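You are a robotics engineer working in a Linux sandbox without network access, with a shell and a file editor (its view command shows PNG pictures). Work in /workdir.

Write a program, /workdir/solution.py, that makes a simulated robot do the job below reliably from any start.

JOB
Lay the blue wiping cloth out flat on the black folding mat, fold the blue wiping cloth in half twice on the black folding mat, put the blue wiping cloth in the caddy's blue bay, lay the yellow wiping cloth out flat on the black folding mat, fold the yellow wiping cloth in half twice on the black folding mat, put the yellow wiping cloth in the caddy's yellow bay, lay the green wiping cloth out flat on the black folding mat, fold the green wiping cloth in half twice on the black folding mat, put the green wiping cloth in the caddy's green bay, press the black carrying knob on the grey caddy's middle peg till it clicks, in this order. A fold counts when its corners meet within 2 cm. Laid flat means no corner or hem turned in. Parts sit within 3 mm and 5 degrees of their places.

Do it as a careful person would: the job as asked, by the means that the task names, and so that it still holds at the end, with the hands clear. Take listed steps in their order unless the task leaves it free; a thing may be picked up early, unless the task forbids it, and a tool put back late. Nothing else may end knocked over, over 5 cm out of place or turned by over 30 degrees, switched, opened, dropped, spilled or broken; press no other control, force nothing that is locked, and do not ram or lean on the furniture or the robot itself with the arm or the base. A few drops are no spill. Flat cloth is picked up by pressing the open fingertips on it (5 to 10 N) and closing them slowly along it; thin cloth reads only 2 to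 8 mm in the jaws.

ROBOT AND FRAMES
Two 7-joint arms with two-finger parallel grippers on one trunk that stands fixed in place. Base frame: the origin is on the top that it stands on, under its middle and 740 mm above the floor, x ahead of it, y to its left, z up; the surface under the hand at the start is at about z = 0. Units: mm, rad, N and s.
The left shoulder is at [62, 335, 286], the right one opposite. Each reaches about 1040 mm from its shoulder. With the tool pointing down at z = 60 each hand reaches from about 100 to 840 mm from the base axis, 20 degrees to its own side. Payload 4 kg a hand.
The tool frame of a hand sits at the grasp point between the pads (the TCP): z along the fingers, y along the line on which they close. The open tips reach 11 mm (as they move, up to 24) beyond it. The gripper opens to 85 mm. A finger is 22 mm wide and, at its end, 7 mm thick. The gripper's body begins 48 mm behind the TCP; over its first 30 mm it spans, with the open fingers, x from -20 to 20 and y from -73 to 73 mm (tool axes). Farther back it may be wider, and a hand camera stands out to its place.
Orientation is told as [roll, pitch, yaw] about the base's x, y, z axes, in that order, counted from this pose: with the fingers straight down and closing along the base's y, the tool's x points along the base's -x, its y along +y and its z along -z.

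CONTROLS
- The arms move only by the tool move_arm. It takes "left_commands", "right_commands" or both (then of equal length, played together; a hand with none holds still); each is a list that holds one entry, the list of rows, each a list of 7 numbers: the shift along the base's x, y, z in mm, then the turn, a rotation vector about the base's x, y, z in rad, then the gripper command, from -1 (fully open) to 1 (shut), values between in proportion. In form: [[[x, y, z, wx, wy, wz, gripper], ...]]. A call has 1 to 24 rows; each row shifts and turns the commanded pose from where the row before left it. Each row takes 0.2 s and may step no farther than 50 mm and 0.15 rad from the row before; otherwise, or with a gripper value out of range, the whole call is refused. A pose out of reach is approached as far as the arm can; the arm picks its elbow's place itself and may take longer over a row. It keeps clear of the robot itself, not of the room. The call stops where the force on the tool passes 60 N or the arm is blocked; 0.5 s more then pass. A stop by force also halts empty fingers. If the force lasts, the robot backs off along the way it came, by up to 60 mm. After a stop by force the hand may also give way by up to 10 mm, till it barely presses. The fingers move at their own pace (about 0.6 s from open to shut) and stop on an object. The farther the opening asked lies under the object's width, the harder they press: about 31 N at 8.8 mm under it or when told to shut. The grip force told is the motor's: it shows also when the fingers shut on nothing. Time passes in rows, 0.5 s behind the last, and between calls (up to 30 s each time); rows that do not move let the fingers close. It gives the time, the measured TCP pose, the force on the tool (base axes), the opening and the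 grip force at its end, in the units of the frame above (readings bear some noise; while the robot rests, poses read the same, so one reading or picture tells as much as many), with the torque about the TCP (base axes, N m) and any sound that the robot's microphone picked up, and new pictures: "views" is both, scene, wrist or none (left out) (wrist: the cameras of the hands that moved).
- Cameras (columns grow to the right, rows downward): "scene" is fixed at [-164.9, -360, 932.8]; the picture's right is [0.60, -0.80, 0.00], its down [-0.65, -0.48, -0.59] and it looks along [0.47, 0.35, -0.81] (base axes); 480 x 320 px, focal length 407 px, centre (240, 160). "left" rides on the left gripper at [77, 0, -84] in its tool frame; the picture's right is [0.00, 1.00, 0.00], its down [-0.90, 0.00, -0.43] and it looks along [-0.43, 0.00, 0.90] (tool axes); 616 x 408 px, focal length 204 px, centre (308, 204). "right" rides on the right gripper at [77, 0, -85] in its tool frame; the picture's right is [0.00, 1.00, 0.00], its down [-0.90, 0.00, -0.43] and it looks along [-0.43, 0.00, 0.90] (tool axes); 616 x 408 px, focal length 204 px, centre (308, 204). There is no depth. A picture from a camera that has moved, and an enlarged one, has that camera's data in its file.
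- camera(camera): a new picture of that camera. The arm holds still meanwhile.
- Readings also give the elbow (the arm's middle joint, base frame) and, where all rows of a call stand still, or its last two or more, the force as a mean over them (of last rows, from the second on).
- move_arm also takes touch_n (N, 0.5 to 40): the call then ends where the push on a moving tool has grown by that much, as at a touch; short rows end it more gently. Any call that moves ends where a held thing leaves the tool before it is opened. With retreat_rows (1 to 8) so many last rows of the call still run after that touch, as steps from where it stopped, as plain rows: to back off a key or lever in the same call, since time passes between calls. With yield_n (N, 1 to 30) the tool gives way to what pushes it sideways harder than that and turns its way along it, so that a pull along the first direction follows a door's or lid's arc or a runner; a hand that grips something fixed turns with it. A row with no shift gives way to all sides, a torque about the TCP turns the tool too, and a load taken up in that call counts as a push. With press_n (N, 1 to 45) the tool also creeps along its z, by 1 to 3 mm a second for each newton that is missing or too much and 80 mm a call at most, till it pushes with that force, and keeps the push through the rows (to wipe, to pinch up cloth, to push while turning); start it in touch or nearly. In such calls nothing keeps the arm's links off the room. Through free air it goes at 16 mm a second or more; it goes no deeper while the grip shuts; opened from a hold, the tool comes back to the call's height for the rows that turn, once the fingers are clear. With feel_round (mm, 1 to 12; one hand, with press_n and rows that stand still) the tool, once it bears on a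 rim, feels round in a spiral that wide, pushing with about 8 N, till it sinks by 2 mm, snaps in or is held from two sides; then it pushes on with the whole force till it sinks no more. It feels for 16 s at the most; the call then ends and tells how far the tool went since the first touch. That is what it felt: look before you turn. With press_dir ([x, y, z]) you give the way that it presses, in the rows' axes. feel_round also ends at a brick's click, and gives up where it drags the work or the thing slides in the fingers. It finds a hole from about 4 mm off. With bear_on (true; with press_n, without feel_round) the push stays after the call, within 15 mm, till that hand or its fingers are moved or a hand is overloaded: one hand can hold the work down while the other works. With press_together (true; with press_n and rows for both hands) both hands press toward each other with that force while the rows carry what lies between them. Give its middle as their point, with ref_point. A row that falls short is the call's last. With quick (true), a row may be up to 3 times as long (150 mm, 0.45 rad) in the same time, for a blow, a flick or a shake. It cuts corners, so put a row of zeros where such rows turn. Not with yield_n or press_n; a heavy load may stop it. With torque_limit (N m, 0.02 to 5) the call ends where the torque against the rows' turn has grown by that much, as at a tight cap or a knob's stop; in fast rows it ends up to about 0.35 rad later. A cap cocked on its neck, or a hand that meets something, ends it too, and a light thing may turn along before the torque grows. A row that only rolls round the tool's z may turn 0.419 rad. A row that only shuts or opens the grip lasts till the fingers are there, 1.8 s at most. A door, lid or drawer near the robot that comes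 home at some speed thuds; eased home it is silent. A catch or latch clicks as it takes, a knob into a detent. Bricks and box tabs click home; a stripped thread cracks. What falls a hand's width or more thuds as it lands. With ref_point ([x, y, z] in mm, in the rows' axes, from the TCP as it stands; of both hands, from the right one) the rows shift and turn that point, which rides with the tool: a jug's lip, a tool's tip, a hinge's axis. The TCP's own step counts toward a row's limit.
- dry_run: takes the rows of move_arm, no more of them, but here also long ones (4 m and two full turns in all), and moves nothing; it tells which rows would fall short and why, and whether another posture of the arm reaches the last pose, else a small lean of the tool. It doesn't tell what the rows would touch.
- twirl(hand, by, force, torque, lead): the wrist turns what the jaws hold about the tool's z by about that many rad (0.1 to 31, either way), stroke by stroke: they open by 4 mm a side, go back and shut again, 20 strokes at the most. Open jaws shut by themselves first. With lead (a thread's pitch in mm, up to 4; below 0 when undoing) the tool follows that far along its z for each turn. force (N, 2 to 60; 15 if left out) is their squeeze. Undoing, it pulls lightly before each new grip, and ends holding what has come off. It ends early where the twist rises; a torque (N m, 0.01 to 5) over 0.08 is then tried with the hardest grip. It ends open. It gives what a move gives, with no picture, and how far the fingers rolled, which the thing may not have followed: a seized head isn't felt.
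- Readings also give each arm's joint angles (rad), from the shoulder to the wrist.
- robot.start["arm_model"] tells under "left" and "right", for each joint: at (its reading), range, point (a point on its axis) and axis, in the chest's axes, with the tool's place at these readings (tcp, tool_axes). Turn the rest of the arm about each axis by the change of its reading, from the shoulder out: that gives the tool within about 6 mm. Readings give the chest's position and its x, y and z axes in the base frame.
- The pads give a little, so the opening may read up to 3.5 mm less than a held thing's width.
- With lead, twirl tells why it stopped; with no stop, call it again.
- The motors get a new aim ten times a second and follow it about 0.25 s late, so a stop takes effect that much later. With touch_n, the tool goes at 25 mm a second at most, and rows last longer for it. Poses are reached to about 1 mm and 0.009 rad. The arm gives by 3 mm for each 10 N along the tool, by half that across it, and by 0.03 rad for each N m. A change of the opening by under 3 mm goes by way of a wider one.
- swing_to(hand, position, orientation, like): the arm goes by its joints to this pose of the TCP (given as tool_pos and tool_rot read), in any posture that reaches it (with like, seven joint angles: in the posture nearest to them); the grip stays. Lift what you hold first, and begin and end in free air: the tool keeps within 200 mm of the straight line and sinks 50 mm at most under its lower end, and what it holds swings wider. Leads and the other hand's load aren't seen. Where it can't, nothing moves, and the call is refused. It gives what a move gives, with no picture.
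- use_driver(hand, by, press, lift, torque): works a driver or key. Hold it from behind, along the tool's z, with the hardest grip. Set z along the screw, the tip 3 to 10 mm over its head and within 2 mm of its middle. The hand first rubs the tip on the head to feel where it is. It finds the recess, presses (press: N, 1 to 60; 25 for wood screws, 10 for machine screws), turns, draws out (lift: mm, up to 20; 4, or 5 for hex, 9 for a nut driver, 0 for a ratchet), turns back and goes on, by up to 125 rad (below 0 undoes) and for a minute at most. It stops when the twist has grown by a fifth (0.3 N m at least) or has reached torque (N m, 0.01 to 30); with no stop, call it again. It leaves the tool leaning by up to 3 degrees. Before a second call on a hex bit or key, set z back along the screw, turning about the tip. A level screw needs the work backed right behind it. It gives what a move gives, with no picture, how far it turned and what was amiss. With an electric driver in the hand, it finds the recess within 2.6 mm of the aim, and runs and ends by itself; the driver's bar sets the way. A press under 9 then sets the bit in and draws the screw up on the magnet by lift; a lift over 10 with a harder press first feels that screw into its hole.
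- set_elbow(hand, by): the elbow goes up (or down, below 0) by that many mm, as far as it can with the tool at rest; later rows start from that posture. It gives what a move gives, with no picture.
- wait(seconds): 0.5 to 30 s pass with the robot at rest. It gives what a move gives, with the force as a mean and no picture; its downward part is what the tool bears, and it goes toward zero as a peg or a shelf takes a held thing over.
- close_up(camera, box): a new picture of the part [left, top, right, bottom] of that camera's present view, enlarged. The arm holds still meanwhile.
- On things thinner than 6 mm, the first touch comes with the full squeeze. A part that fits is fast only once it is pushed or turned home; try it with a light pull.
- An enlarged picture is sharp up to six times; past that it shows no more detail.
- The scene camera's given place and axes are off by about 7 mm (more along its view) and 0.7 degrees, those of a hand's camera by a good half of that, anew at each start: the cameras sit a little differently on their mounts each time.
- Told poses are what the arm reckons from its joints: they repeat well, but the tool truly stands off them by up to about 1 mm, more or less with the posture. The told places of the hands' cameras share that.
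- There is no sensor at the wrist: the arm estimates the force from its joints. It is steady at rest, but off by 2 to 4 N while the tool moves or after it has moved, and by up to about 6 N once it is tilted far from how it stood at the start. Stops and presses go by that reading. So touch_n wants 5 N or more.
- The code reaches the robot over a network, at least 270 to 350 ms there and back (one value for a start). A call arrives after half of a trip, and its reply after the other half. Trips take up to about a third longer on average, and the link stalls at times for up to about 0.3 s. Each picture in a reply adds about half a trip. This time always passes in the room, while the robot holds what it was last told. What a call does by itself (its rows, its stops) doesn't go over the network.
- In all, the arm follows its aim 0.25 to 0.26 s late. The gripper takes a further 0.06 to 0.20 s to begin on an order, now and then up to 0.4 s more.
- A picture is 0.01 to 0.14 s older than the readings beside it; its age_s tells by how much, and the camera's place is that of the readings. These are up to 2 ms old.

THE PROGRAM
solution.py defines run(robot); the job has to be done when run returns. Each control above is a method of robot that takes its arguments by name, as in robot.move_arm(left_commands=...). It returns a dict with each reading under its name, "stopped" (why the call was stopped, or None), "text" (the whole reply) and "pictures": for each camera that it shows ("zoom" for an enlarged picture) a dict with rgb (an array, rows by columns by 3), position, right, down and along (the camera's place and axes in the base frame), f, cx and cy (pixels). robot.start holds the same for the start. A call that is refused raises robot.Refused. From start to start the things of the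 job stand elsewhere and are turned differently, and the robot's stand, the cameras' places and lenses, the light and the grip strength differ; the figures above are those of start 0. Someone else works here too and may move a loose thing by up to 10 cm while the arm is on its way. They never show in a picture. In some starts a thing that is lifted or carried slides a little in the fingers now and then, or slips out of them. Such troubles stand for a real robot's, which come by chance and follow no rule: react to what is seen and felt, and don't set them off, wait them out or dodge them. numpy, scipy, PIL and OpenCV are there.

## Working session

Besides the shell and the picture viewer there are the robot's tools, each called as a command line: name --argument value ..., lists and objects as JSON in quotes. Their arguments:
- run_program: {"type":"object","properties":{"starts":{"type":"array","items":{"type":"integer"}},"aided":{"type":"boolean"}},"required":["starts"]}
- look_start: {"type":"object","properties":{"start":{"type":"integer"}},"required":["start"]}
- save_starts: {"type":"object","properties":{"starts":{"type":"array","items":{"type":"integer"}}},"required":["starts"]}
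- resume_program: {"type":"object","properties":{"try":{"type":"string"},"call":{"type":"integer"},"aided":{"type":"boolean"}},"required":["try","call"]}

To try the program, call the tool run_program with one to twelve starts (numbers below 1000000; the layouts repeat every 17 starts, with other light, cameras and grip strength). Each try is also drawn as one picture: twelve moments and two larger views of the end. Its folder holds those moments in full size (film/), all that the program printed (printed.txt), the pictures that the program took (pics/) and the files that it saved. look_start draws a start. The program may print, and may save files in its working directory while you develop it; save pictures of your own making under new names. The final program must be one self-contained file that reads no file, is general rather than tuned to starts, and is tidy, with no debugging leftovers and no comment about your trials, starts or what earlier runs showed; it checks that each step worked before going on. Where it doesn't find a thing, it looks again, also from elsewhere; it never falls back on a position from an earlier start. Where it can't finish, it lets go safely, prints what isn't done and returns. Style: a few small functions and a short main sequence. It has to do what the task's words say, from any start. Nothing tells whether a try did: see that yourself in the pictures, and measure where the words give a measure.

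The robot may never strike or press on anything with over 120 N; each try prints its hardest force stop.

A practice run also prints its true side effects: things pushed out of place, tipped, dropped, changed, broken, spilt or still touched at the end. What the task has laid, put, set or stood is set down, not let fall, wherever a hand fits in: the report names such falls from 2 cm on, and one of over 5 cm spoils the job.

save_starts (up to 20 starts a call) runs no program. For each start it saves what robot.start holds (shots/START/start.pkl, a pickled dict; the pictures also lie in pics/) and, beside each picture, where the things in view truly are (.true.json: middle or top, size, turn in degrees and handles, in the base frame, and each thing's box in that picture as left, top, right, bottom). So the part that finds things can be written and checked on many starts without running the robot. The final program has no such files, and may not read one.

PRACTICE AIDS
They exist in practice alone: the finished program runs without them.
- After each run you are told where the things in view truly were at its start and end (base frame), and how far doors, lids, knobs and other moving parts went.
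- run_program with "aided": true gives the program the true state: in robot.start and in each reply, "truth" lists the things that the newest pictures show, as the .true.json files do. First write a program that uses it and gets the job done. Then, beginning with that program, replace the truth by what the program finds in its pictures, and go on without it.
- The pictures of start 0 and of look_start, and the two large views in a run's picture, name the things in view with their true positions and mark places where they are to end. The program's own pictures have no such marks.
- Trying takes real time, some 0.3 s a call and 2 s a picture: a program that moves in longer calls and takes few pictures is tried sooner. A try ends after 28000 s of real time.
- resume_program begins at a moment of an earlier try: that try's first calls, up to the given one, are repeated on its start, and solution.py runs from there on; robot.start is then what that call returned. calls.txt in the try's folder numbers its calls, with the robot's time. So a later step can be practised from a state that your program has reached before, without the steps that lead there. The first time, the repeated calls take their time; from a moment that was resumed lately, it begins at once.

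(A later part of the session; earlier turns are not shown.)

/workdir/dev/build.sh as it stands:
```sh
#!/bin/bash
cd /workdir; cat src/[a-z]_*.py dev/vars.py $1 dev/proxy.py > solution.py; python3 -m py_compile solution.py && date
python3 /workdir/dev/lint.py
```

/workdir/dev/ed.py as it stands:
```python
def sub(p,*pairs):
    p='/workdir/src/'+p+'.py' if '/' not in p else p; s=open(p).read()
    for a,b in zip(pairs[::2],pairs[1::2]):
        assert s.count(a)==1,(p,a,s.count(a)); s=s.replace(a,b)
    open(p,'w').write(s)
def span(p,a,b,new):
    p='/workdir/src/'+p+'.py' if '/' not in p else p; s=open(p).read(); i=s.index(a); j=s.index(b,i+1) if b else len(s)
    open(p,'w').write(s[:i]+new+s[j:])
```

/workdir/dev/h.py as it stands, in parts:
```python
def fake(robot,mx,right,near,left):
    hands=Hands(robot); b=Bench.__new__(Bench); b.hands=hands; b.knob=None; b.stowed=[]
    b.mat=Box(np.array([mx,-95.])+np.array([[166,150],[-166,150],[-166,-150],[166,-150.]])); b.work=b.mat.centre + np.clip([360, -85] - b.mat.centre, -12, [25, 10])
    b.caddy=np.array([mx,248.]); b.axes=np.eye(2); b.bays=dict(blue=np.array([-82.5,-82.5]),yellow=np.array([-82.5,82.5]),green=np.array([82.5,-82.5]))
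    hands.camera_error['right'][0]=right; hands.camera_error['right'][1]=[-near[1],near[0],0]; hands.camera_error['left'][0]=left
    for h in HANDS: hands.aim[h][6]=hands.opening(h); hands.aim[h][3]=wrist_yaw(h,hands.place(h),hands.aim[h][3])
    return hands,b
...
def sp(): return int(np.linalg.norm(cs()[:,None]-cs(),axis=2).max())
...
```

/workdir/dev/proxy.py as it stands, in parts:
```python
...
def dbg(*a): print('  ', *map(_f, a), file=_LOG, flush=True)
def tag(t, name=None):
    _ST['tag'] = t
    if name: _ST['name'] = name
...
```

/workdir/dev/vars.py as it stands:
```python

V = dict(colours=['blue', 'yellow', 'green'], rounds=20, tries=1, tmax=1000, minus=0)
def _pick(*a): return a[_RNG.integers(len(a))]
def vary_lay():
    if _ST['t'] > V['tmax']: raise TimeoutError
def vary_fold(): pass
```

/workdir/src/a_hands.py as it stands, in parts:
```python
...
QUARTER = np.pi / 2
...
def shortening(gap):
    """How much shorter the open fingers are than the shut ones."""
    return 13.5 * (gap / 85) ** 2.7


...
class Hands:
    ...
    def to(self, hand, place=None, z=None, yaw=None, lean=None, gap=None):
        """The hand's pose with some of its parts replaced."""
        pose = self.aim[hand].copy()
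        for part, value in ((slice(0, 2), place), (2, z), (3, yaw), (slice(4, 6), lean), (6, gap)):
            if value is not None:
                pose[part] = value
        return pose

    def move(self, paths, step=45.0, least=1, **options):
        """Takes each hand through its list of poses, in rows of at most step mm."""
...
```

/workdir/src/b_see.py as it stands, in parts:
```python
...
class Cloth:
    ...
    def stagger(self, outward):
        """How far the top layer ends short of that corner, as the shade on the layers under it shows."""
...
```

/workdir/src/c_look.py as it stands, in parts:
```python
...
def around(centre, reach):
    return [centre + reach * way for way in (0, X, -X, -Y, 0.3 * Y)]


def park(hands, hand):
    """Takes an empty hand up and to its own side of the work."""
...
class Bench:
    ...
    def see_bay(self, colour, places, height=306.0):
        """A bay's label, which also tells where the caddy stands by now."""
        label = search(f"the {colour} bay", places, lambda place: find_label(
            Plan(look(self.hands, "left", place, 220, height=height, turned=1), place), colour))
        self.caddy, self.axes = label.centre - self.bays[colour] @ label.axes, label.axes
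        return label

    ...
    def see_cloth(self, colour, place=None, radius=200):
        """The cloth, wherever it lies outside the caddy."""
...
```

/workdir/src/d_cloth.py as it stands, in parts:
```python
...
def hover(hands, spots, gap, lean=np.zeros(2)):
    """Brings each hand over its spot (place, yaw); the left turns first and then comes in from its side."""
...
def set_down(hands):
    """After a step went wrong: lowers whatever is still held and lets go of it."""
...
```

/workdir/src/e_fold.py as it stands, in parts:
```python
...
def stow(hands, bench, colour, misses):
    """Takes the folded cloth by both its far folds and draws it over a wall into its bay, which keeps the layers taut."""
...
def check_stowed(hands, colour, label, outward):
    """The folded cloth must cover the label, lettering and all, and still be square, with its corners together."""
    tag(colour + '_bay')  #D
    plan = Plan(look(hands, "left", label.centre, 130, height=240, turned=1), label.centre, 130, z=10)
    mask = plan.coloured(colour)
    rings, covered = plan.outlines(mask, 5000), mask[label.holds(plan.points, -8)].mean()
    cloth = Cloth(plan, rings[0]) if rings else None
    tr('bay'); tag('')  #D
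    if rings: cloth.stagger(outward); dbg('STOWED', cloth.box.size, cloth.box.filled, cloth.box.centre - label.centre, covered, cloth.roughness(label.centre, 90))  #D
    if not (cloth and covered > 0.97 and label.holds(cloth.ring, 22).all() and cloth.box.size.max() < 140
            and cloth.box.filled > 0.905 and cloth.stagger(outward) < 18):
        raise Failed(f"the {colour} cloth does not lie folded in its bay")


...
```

View /workdir/v/a.png

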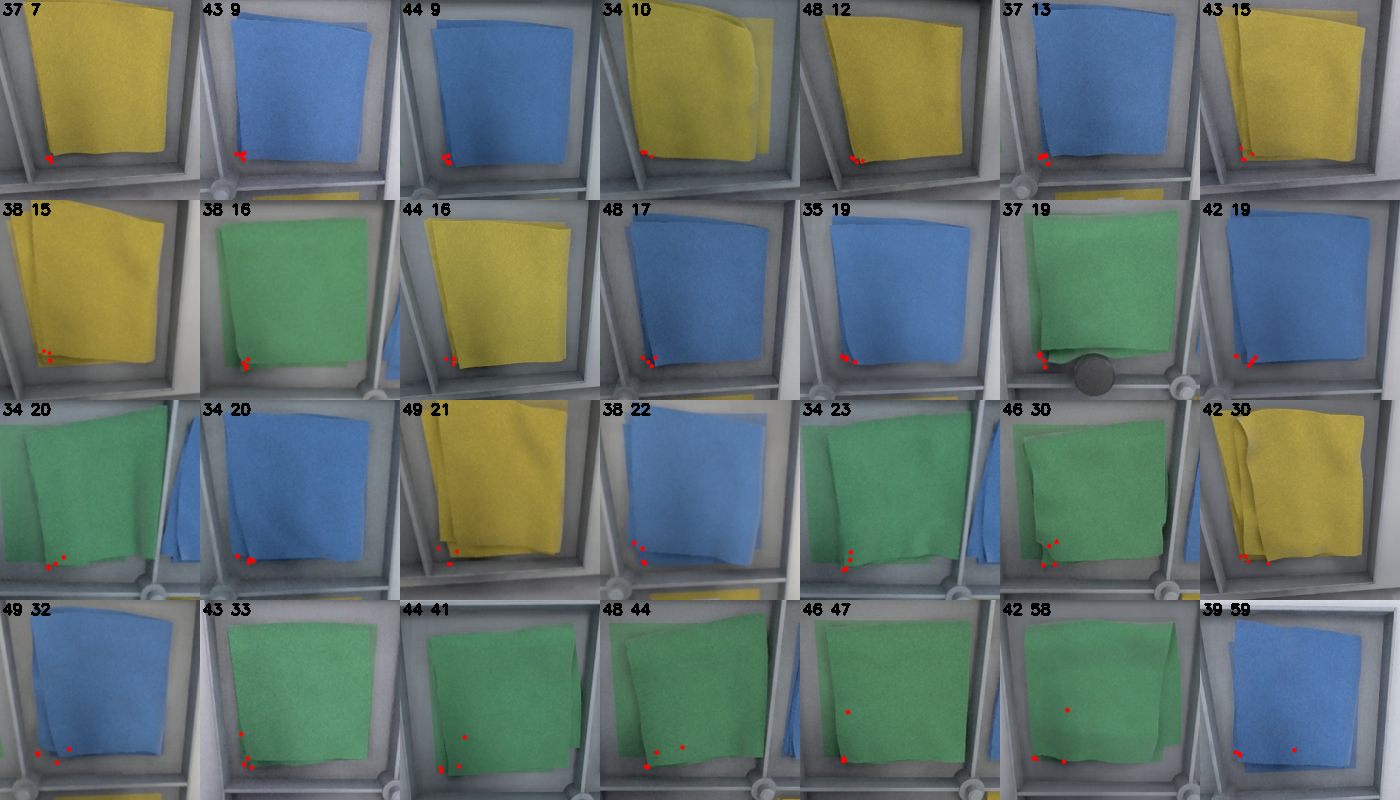

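```bash
cd /workdir; python3 - <<'E'
exec(open('dev/ed.py').read())
sub('e_fold','''cloth.box.size.max() < 140
            and cloth.box.filled > 0.905 and cloth.stagger(outward) < 18):''','''cloth.box.size.max() < 143
            and cloth.box.filled > 0.89 and cloth.stagger(outward) < 27):''')
E
cat > dev/e101.py <<'E'
def slide(hands, centre, turn, goal):
    hover(hands, {"right": (centre, -2.1 - turn / 2)}, 70)
    hands.move({"right": [hands.to("right", z=z - shortening(70)) for z in (28, 8)]}, step=35, least=2)
    hands.move({"right": [hands.to("right"), hands.to("right", goal, yaw=hands.aim["right"][3] + turn)]}, step=8, least=4, press_n=6)
    hands.move({"right": [hands.to("right", z=110)]})
def see_folded(bench,colour,folds):
    tag('p'); c=bench.see_cloth(colour,radius=160); tag(''); dbg('RES',sp(),c.box.centre,c.box.angle); return c
def clear_bay(hands,bench,colour):
    park(hands,'right'); return bench.see_bay('green', around(bench.caddy - 20 * Y, 70))
def _run(robot):
    hands,bench=fake(robot,310,[7.1,-2.3,0],[1,2],[0,-2.4,-6.3]); bench.bays['blue']=bench.bays['green']
    pack=see_folded(bench,'blue',2); slide(hands,pack.box.centre,-QUARTER-pack.box.angle,np.array([350.,-28]))
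    for m in range(4):
        try: stow(hands,bench,'blue',m); break
        except Missed: set_down(hands)
E
dev/build.sh "dev/h.py dev/e101.py"
```

```text
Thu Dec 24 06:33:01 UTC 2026
```

resume_program --try "096_start31" --call 107 --aided true

```text
start 31: the program ran to its end; ended at 468 s after 41 calls; force stops 0; side effects: none; picture: runs/101_start31/film.png
truly, at the start (base frame, mm): blue wiping cloth middle [319.0, -78.0, 17.0], its own corners [[386.0, 1.0, 3.0], [354.0, -95.0, 3.0], [305.0, -214.0, 31.0], [276.0, -33.0, 3.0]], 40% lying open; black folding mat top [310.0, -95.0, 2.0], turned -90.0 degrees; caddy's blue bay top [228.0, 165.0, 4.0], turned -90.0 degrees; yellow wiping cloth middle [195.0, -398.0, 15.0], its own corners [[142.0, -400.0, 20.0], [166.0, -466.0, 1.0], [321.0, -356.0, 1.0], [161.0, -288.0, 2.0]], 39% lying open; caddy's yellow bay top [228.0, 330.0, 4.0], turned -90.0 degrees; green wiping cloth middle [449.0, -397.0, 16.0], its own corners [[330.0, -329.0, 1.0], [484.0, -328.0, 1.0], [545.0, -393.0, 1.0], [457.0, -519.0, 7.0]], 41% lying open; caddy's green bay top [393.0, 165.0, 4.0], turned -90.0 degrees; black carrying knob middle [490.0, 304.0, 26.0], turned -108.0 degrees; swab box middle [620.0, -70.0, 23.0], turned -91.0 degrees; glove box middle [620.0, 140.0, 30.0], turned -93.0 degrees; hairnet box middle [620.0, -460.0, 35.0], turned -87.0 degrees; hand paste tin middle [620.0, -260.0, 30.0], turned -90.0 degrees; grey caddy middle [310.0, 248.0, 27.0], turned -90.0 degrees
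truly, at the end (base frame, mm): blue wiping cloth middle [387.0, 159.0, 7.0], its own corners [[340.0, 220.0, 15.0], [350.0, 222.0, 12.0], [331.0, 223.0, 5.0], [330.0, 222.0, 5.0]], 27% lying open; black folding mat top [310.0, -95.0, 2.0], turned -90.0 degrees; caddy's blue bay top [228.0, 165.0, 4.0], turned -90.0 degrees; yellow wiping cloth middle [195.0, -398.0, 15.0], its own corners [[142.0, -400.0, 20.0], [166.0, -466.0, 1.0], [321.0, -356.0, 1.0], [161.0, -288.0, 2.0]], 39% lying open; caddy's yellow bay top [228.0, 330.0, 4.0], turned -90.0 degrees; green wiping cloth middle [449.0, -397.0, 16.0], its own corners [[330.0, -329.0, 1.0], [484.0, -328.0, 1.0], [545.0, -393.0, 1.0], [457.0, -519.0, 7.0]], 41% lying open; caddy's green bay top [393.0, 165.0, 4.0], turned -90.0 degrees; black carrying knob middle [490.0, 304.0, 26.0], turned -108.0 degrees; grey caddy middle [310.0, 248.0, 27.0], turned -90.0 degrees; hairnet box middle [620.0, -460.0, 35.0], turned -87.0 degrees; hand paste tin middle [620.0, -260.0, 30.0], turned -90.0 degrees; glove box middle [620.0, 140.0, 30.0], turned -93.0 degrees; swab box middle [620.0, -70.0, 23.0], turned -91.0 degrees
```

```bash
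cd /workdir; grep -v "^#.*close" runs/101*/log.txt | grep -v "^#.* r=" | cut -c1-150 | tail -42
```

```text
   RES 18 [317,-71] 0.26
#8 [27] t=349.2 move_  l=[315,238,330] y1.6 F[-1,0,2] o=29.7/0.1 e[82,321]
   RES 18 [351,-28] 0.05
   ACT stow x
#12 [38] t=364.2 swing  l=[442,217,174] y-1.5 F[-1,0,2] o=29.7/0.0 e[202,276]
   GRIP 0.00
   TRUTH blue grip [[286,20,13],[299,32,10],[293,27,3],[296,30,3]] open 0.27 top 19 spread 17 c [353,-27,5] t 378
#18 [67] t=393.9 swing  l=[315,235,329] y1.6 F[-1,0,0] o=29.7/0.0 e[87,332]
   RES 15 [353,-29] 0.04
   ACT stow x
#22 [76] t=407.1 swing  l=[445,215,174] y-1.5 F[-2,0,0] o=29.7/0.1 e[204,274]
   GRIP 1.80
   TRUTH blue grip [[292,21,14],[300,33,13],[292,29,4],[295,32,3]] open 0.25 top 21 spread 14 c [353,-26,5] t 414
#26 [107] t=419.6 move_  l=[458,-18,90] y-1.5 F[-1,0,1] o=59.8/0.1 e[378,138]
   CORNER [424,36] [414,26]
   TRUTH blue corner [[313,23,14],[323,31,12],[304,24,4],[307,27,3]] open 0.23 top 77 spread 20 c [365,-25,18] t 419
#28 [113] t=422.1 move_  l=[436,-19,45] y-1.8 F[0,-1,1] o=59.8/0.0 e[400,141]
#29 [121] t=425.0 move_  l=[396,-23,46] y-1.5 F[-1,0,0] o=59.8/0.0 e[389,128]
   CLAMP 2.80 [405,-22]
   TRUTH blue clamp [[314,31,15],[325,36,11],[307,32,4],[310,36,3]] open 0.24 top 35 spread 18 c [365,-26,8] t 433
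#33 [161] t=437.2 move_  l=[333,-25,197] y-1.5 F[-1,0,0] o=2.4/31.9 e[245,165]
#36 [179] t=443.4 move_  l=[279,161,153] y-1.6 F[-2,0,3] o=2.4/31.7 e[285,234]
   TRUTH blue up [[234,217,52],[238,217,57],[252,219,38],[258,217,36]] open 0.10 top 159 spread 24 c [256,159,94] t 443
#37 [198] t=448.6 move_  l=[434,160,36] y-1.6 F[-4,0,8] o=2.8/31.9 e[368,214]
#38 [208] t=452.3 move_  l=[434,161,132] y-1.6 F[-1,0,1] o=20.3/0.1 e[322,226]
   TRUTH blue laid [[340,220,16],[350,222,12],[331,223,5],[330,222,5]] open 0.27 top 23 spread 20 c [387,159,7] t 452
#39 [214] t=457.5 move_  l=[351,210,82] y-1.6 F[0,0,0] o=0.0/23.3 e[305,244]
#40 [219] t=466.8 swing blue_bay l=[393,202,264] y1.6 F[-1,0,0] o=0.0/23.6 e[130,319]
   TRUTH blue bay [[340,220,15],[350,222,12],[331,223,5],[330,222,5]] open 0.27 top 22 spread 20 c [387,159,7] t 466
   STAGGER [7,4]
   STOWED [132,124] 0.93 [-1.58,-7.56] 1.00 0.04
   STAGGER [7,4]
```

```bash
cd /workdir; cat > dev/t33.py <<'E'
import glob,sys,numpy as np
R=[]
for pat in sys.argv[1:]:
 for d in sorted(glob.glob(f'runs/{pat}*')):
    st=0
    for l in open(d+'/log.txt'):
        w=l.split() or ['']
        if 'ACT fold' in l: st=0; order=None; rec={}
        if 'TRUTH' in l and ' folded ' in l:
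            c=np.array(eval(w[3]),float)
            if np.ptp(c[:,1])>150:
                top=c[:,1]<c[:,1].mean(); z=c[:,2]; T=np.flatnonzero(top); B=np.flatnonzero(~top)
                order=[*T[np.argsort(z[T])],*B[np.argsort(-z[B])]]
            else: rec['f']=c[order]*(-1,1,1)
        if 'ACT stow' in l: st=1; mode=w[2] if len(w)>2 else ''
        if st and 'TRUTH' in l and w[2] in('grip','corner','clamp','bay'):
            c=np.array(eval(w[3]),float)[order]; col=w[1][0]
            rec[w[2]]=c*(-1,1,1) if w[2]!='bay' or mode=='x' else c[:,[1,0,2]]
            if w[2]=='bay':
                st=0
                if (col!='g' or mode) and np.linalg.norm(c[:,None]-c,axis=2).max()<35: R.append([rec[k] for k in('f','grip','corner','clamp','bay')])
R=np.array(R); print(len(R),'top..bottom; outward along way, outward sideways, z')
D=R-R.mean(2,keepdims=True)
for i,k in enumerate(('f','grip','lift','clamp','bay')):
    print(k,' '.join(f'{m[0]:.1f}±{s[0]:.0f},{m[1]:.1f}±{s[1]:.0f},{m[2]:.1f}±{s[2]:.0f} |' for m,s in zip(D[:,i].mean(0),D[:,i].std(0))),np.linalg.norm(R[:,i,:,None]-R[:,i,None],axis=3).max((1,2)).mean().round(1))
E
python3 dev/t33.py 091
```

```text
19 top..bottom; outward along way, outward sideways, z
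f 0.9±3,-1.7±6,4.4±3 | 0.8±2,0.2±5,1.4±2 | -0.9±4,1.8±3,-2.5±2 | -0.8±2,-0.2±3,-3.3±2 | 14.6
grip 0.6±3,-3.3±6,4.5±3 | 0.3±2,-0.4±5,1.6±2 | -0.4±4,3.0±3,-2.6±2 | -0.4±3,0.8±3,-3.5±2 | 15.3
lift -0.4±4,-2.5±6,4.4±3 | -0.8±3,-0.1±4,1.5±3 | 0.7±4,2.5±3,-2.6±2 | 0.5±4,0.2±3,-3.3±2 | 15.2
clamp 0.6±5,-2.6±6,4.4±3 | -0.6±3,-0.2±5,1.6±2 | 0.0±4,2.5±3,-2.6±2 | -0.1±4,0.3±3,-3.4±2 | 15.8
bay 0.1±5,-2.3±5,4.1±3 | -2.0±3,0.8±5,1.6±2 | 0.6±4,1.9±6,-2.5±2 | 1.3±3,-0.4±4,-3.2±2 | 15.7
```

```bash
cd /workdir; cat > dev/t34.py <<'E'
import glob,sys,numpy as np
for pat in sys.argv[1:]:
 for d in sorted(glob.glob(f'runs/{pat}*')):
    st=0
    for l in open(d+'/log.txt'):
        w=l.split() or ['']
        if 'TRUTH' in l and w[1] in('blue','yellow','green'):
            c=np.array(eval(w[3]),float)
            f=lambda v:f'{v[0]:3.0f},{v[1]:3.0f}'
            if w[2]=='folded' and np.ptp(c[:,1])>150:
                top=c[:,1]<c[:,1].mean(); T=np.flatnonzero(top); B=np.flatnonzero(~top); z=c[:,2]
                o=[*T[np.argsort(z[T])],*B[np.argsort(-z[B])]]; c=c[o]; q=flat[o]; st=1
                out=f'{d[-2:]}{w[1][0]} flat R{(q[1]-q[0])[1]:3.0f} L{(q[2]-q[3])[1]:3.0f} up R{(up[o][1]-up[o][0])[1]:3.0f} L{(up[o][2]-up[o][3])[1]:3.0f} f1 R{f(c[1]-c[0])} L{f(c[2]-c[3])}'
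            elif st and w[2]=='clamp': out+=f' cl{f(c[o][1]-c[o][0])}'
            elif st and w[2]=='end':
                st+=1; c=c[o]
                if st==3: print(out,f'end{f(c[1]-c[0])} T-B{f(c[:2].mean(0)-c[2:].mean(0))} z{c[0,2]:.0f}'); st=0
            elif w[2]=='up': up=c
            else: flat=c
E
python3 dev/t34.py 091 096
```

```text
34b flat R  0 L -2 up R -1 L -5 f1 R-13, -1 L -9, -6 cl -9,  0 end-12, 15 T-B  8,  1 z21
34y flat R  4 L -2 up R  4 L -2 f1 R  5,  4 L -3,  0 cl  3,  5 end  1, -9 T-B  0, -1 z10
34g flat R -6 L  7 up R  2 L -5 f1 R -3,  4 L  5, -4 cl -3,  4 end  0,  2 T-B -5, -4 z7
34g flat R-11 L  7 up R -6 L  0 f1 R -5, -2 L  3,  2 cl  0,  8 end  0,  4 T-B  0, -2 z7
35b flat R  0 L  8 up R -5 L  7 f1 R -7, -3 L -5,  2 cl  0, -3 end -1,  6 T-B -1, -6 z18
35y flat R -4 L 16 up R  1 L  6 f1 R  2, -1 L -9,  1 cl  2,  1 end  1, -2 T-B  0, -2 z19
37b flat R -3 L  4 up R  1 L -4 f1 R -4,  2 L -2, -3 cl -2,  0 end  0,  9 T-B -7, -2 z17
37y flat R  5 L  4 up R  6 L  4 f1 R -4,  6 L -3,  5 cl  0,  6 end  1,  0 T-B -2,  5 z7
37g flat R -2 L -3 up R -6 L-11 f1 R -5, -5 L -5, -5 cl -3,  6 end  5, 16 T-B  0,  8 z11
38b flat R -2 L  4 up R -3 L  6 f1 R  0, -3 L  6,  6 cl -1, -4 end  2, 11 T-B  2, -1 z5
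38y flat R -5 L  3 up R  2 L -4 f1 R  4,  1 L -1, -4 cl  4,  2 end  1, -7 T-B  4,  0 z14
38g flat R -6 L  0 up R  3 L  4 f1 R -3,  3 L -5,  3 cl -3,  2 end  1,  6 T-B  0, -1 z15
39b flat R -8 L -2 up R  2 L -7 f1 R  4,  0 L-10,-10 cl  2,  1 end -1, -3 T-B  4,  6 z12
39y flat R -9 L -4 up R -5 L -2 f1 R -6, -3 L -4,  0 cl -3, -1 end -3,  7 T-B -0, -4 z6
39y flat R -1 L -8 up R  7 L  5 f1 R 12,  5 L  3,  3 cl  6,  6 end  6,-11 T-B  6, -0 z8
39y flat R  2 L-10 up R-11 L  5 f1 R  6,-12 L -2,  4 cl  2, -3 end  1,  2 T-B -2,-10 z13
42b flat R 16 L  8 up R 14 L  7 f1 R -3, 15 L -5,  6 cl -1, 19 end -2, -5 T-B -5,-10 z17
42y flat R -7 L  7 up R-11 L  7 f1 R -3,-11 L 10,  9 cl -3, -8 end -1, 19 T-B -8,-11 z15
42g flat R-12 L 12 up R -2 L  2 f1 R -5, -1 L  5,  1 cl -4, -2 end -3,  3 T-B  3,  1 z8
43b flat R 13 L  7 up R  7 L 11 f1 R  1,  7 L -1,  5 cl -1, 10 end  3, -1 T-B -4,  2 z8
43y flat R 10 L  4 up R  6 L  4 f1 R  5,  8 L 16,  4 cl  2,  6 end  1,-14 T-B -6, -4 z4
43g flat R  0 L -4 up R  4 L  5 f1 R -4,  5 L -3,  6 cl -1,  9 end  1,  2 T-B -6,  1 z11
44b flat R -3 L -4 up R  0 L -1 f1 R-10,  1 L -4, -2 cl -4,  2 end -2,  2 T-B -2, -2 z11
44y flat R 10 L  5 up R 10 L  7 f1 R -2, 10 L -1,  8 cl -1,  5 end -1, -6 T-B  2, -4 z18
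44g flat R -6 L -5 up R -4 L -6 f1 R -3, -4 L-11, -5 cl -2, -4 end -2,  9 T-B -2, -6 z16
46b flat R  8 L 15 up R -2 L  3 f1 R -2,  3 L -3,  3 cl  3,  5 end  3,  3 T-B -0,  4 z7
46y flat R -7 L 11 up R -1 L  6 f1 R -1, -2 L  5,  7 cl  3,  2 end  2,  5 T-B  0,  2 z12
46g flat R  2 L 12 up R  3 L  6 f1 R -2,  1 L -5,  5 cl  1,  1 end  1,  4 T-B -2,  0 z13
46g flat R  2 L  4 up R  2 L  9 f1 R  6,  1 L-22, 17 cl  3,  0 end  1, -1 T-B -4, 14 z14
48b flat R-12 L  3 up R -2 L  6 f1 R  1, -1 L-10,  2 cl -2,  5 end -2,  6 T-B -3, -4 z21
48y flat R  4 L 10 up R  1 L  8 f1 R -3,  3 L  0,  6 cl -1,  3 end  0,  0 T-B  5,  6 z14
48g flat R  9 L  3 up R  2 L -1 f1 R -5,  4 L -4, -4 cl -1,  4 end  1,  1 T-B  0,  0 z16
49b flat R-12 L  6 up R -4 L  2 f1 R  1, -6 L 11,  5 cl  2,  0 end  7, 18 T-B -6,-11 z9
49y flat R  0 L  4 up R 10 L-10 f1 R  6,  9 L -5, -9 cl  3,  9 end -1,-17 T-B  4,  1 z8
49g flat R 11 L  0 up R  5 L -3 f1 R -2,  4 L  3, -4 cl  0, 10 end  0, -1 T-B  1,  6 z14
14b flat R 12 L 11 up R  5 L  7 f1 R -1,  5 L -4,  5 cl -1, 10 end  2,  1 T-B  1,  0 z12
23b flat R -3 L  9 up R  5 L -3 f1 R -6,  9 L  5, -3 cl -4,  5 end -6, -3 T-B -1, -8 z20
28b flat R  8 L  5 up R  5 L  6 f1 R -3,  5 L -5,  3 cl  0,  5 end  1, -2 T-B -4, -3 z12
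31b flat R 13 L 10 up R  1 L -3 f1 R -3,  0 L -5, -5 cl -2,  1 end  3,  7 T-B  4,  0 z14
38b flat R -2 L  5 up R -6 L  8 f1 R -4, -6 L  6,  7 cl -2, -3 end  2, 15 T-B  3,  0 z6
42b flat R -4 L -5 up R  7 L  8 f1 R -7,  9 L -8,  3 cl -7, 17 end -8, -3 T-B -4, -6 z21
44b flat R 14 L  8 up R 12 L  0 f1 R -2, 10 L -3,  0 cl -1,  8 end  1,  2 T-B -6, -2 z6
46b flat R -2 L -7 up R  2 L -2 f1 R -2,  2 L -9, -3 cl  1, -1 end  0,  3 T-B-10, -1 z9
t6b flat R  1 L -6 up R  5 L -2 f1 R -3,  6 L  1, -5 cl -1, -1 end -3,  4 T-B -6,  8 z5
t8b flat R  8 L  3 up R  8 L  5 f1 R -3,  7 L -5,  4 cl  0, 11 end  1,  5 T-B -1, -2 z16
```

```bash
cd /workdir; cat dev/full.py; dev/build.sh dev/full.py
```

```text
V['tmax']=1500; V['tries']=8
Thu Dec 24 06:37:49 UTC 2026
```

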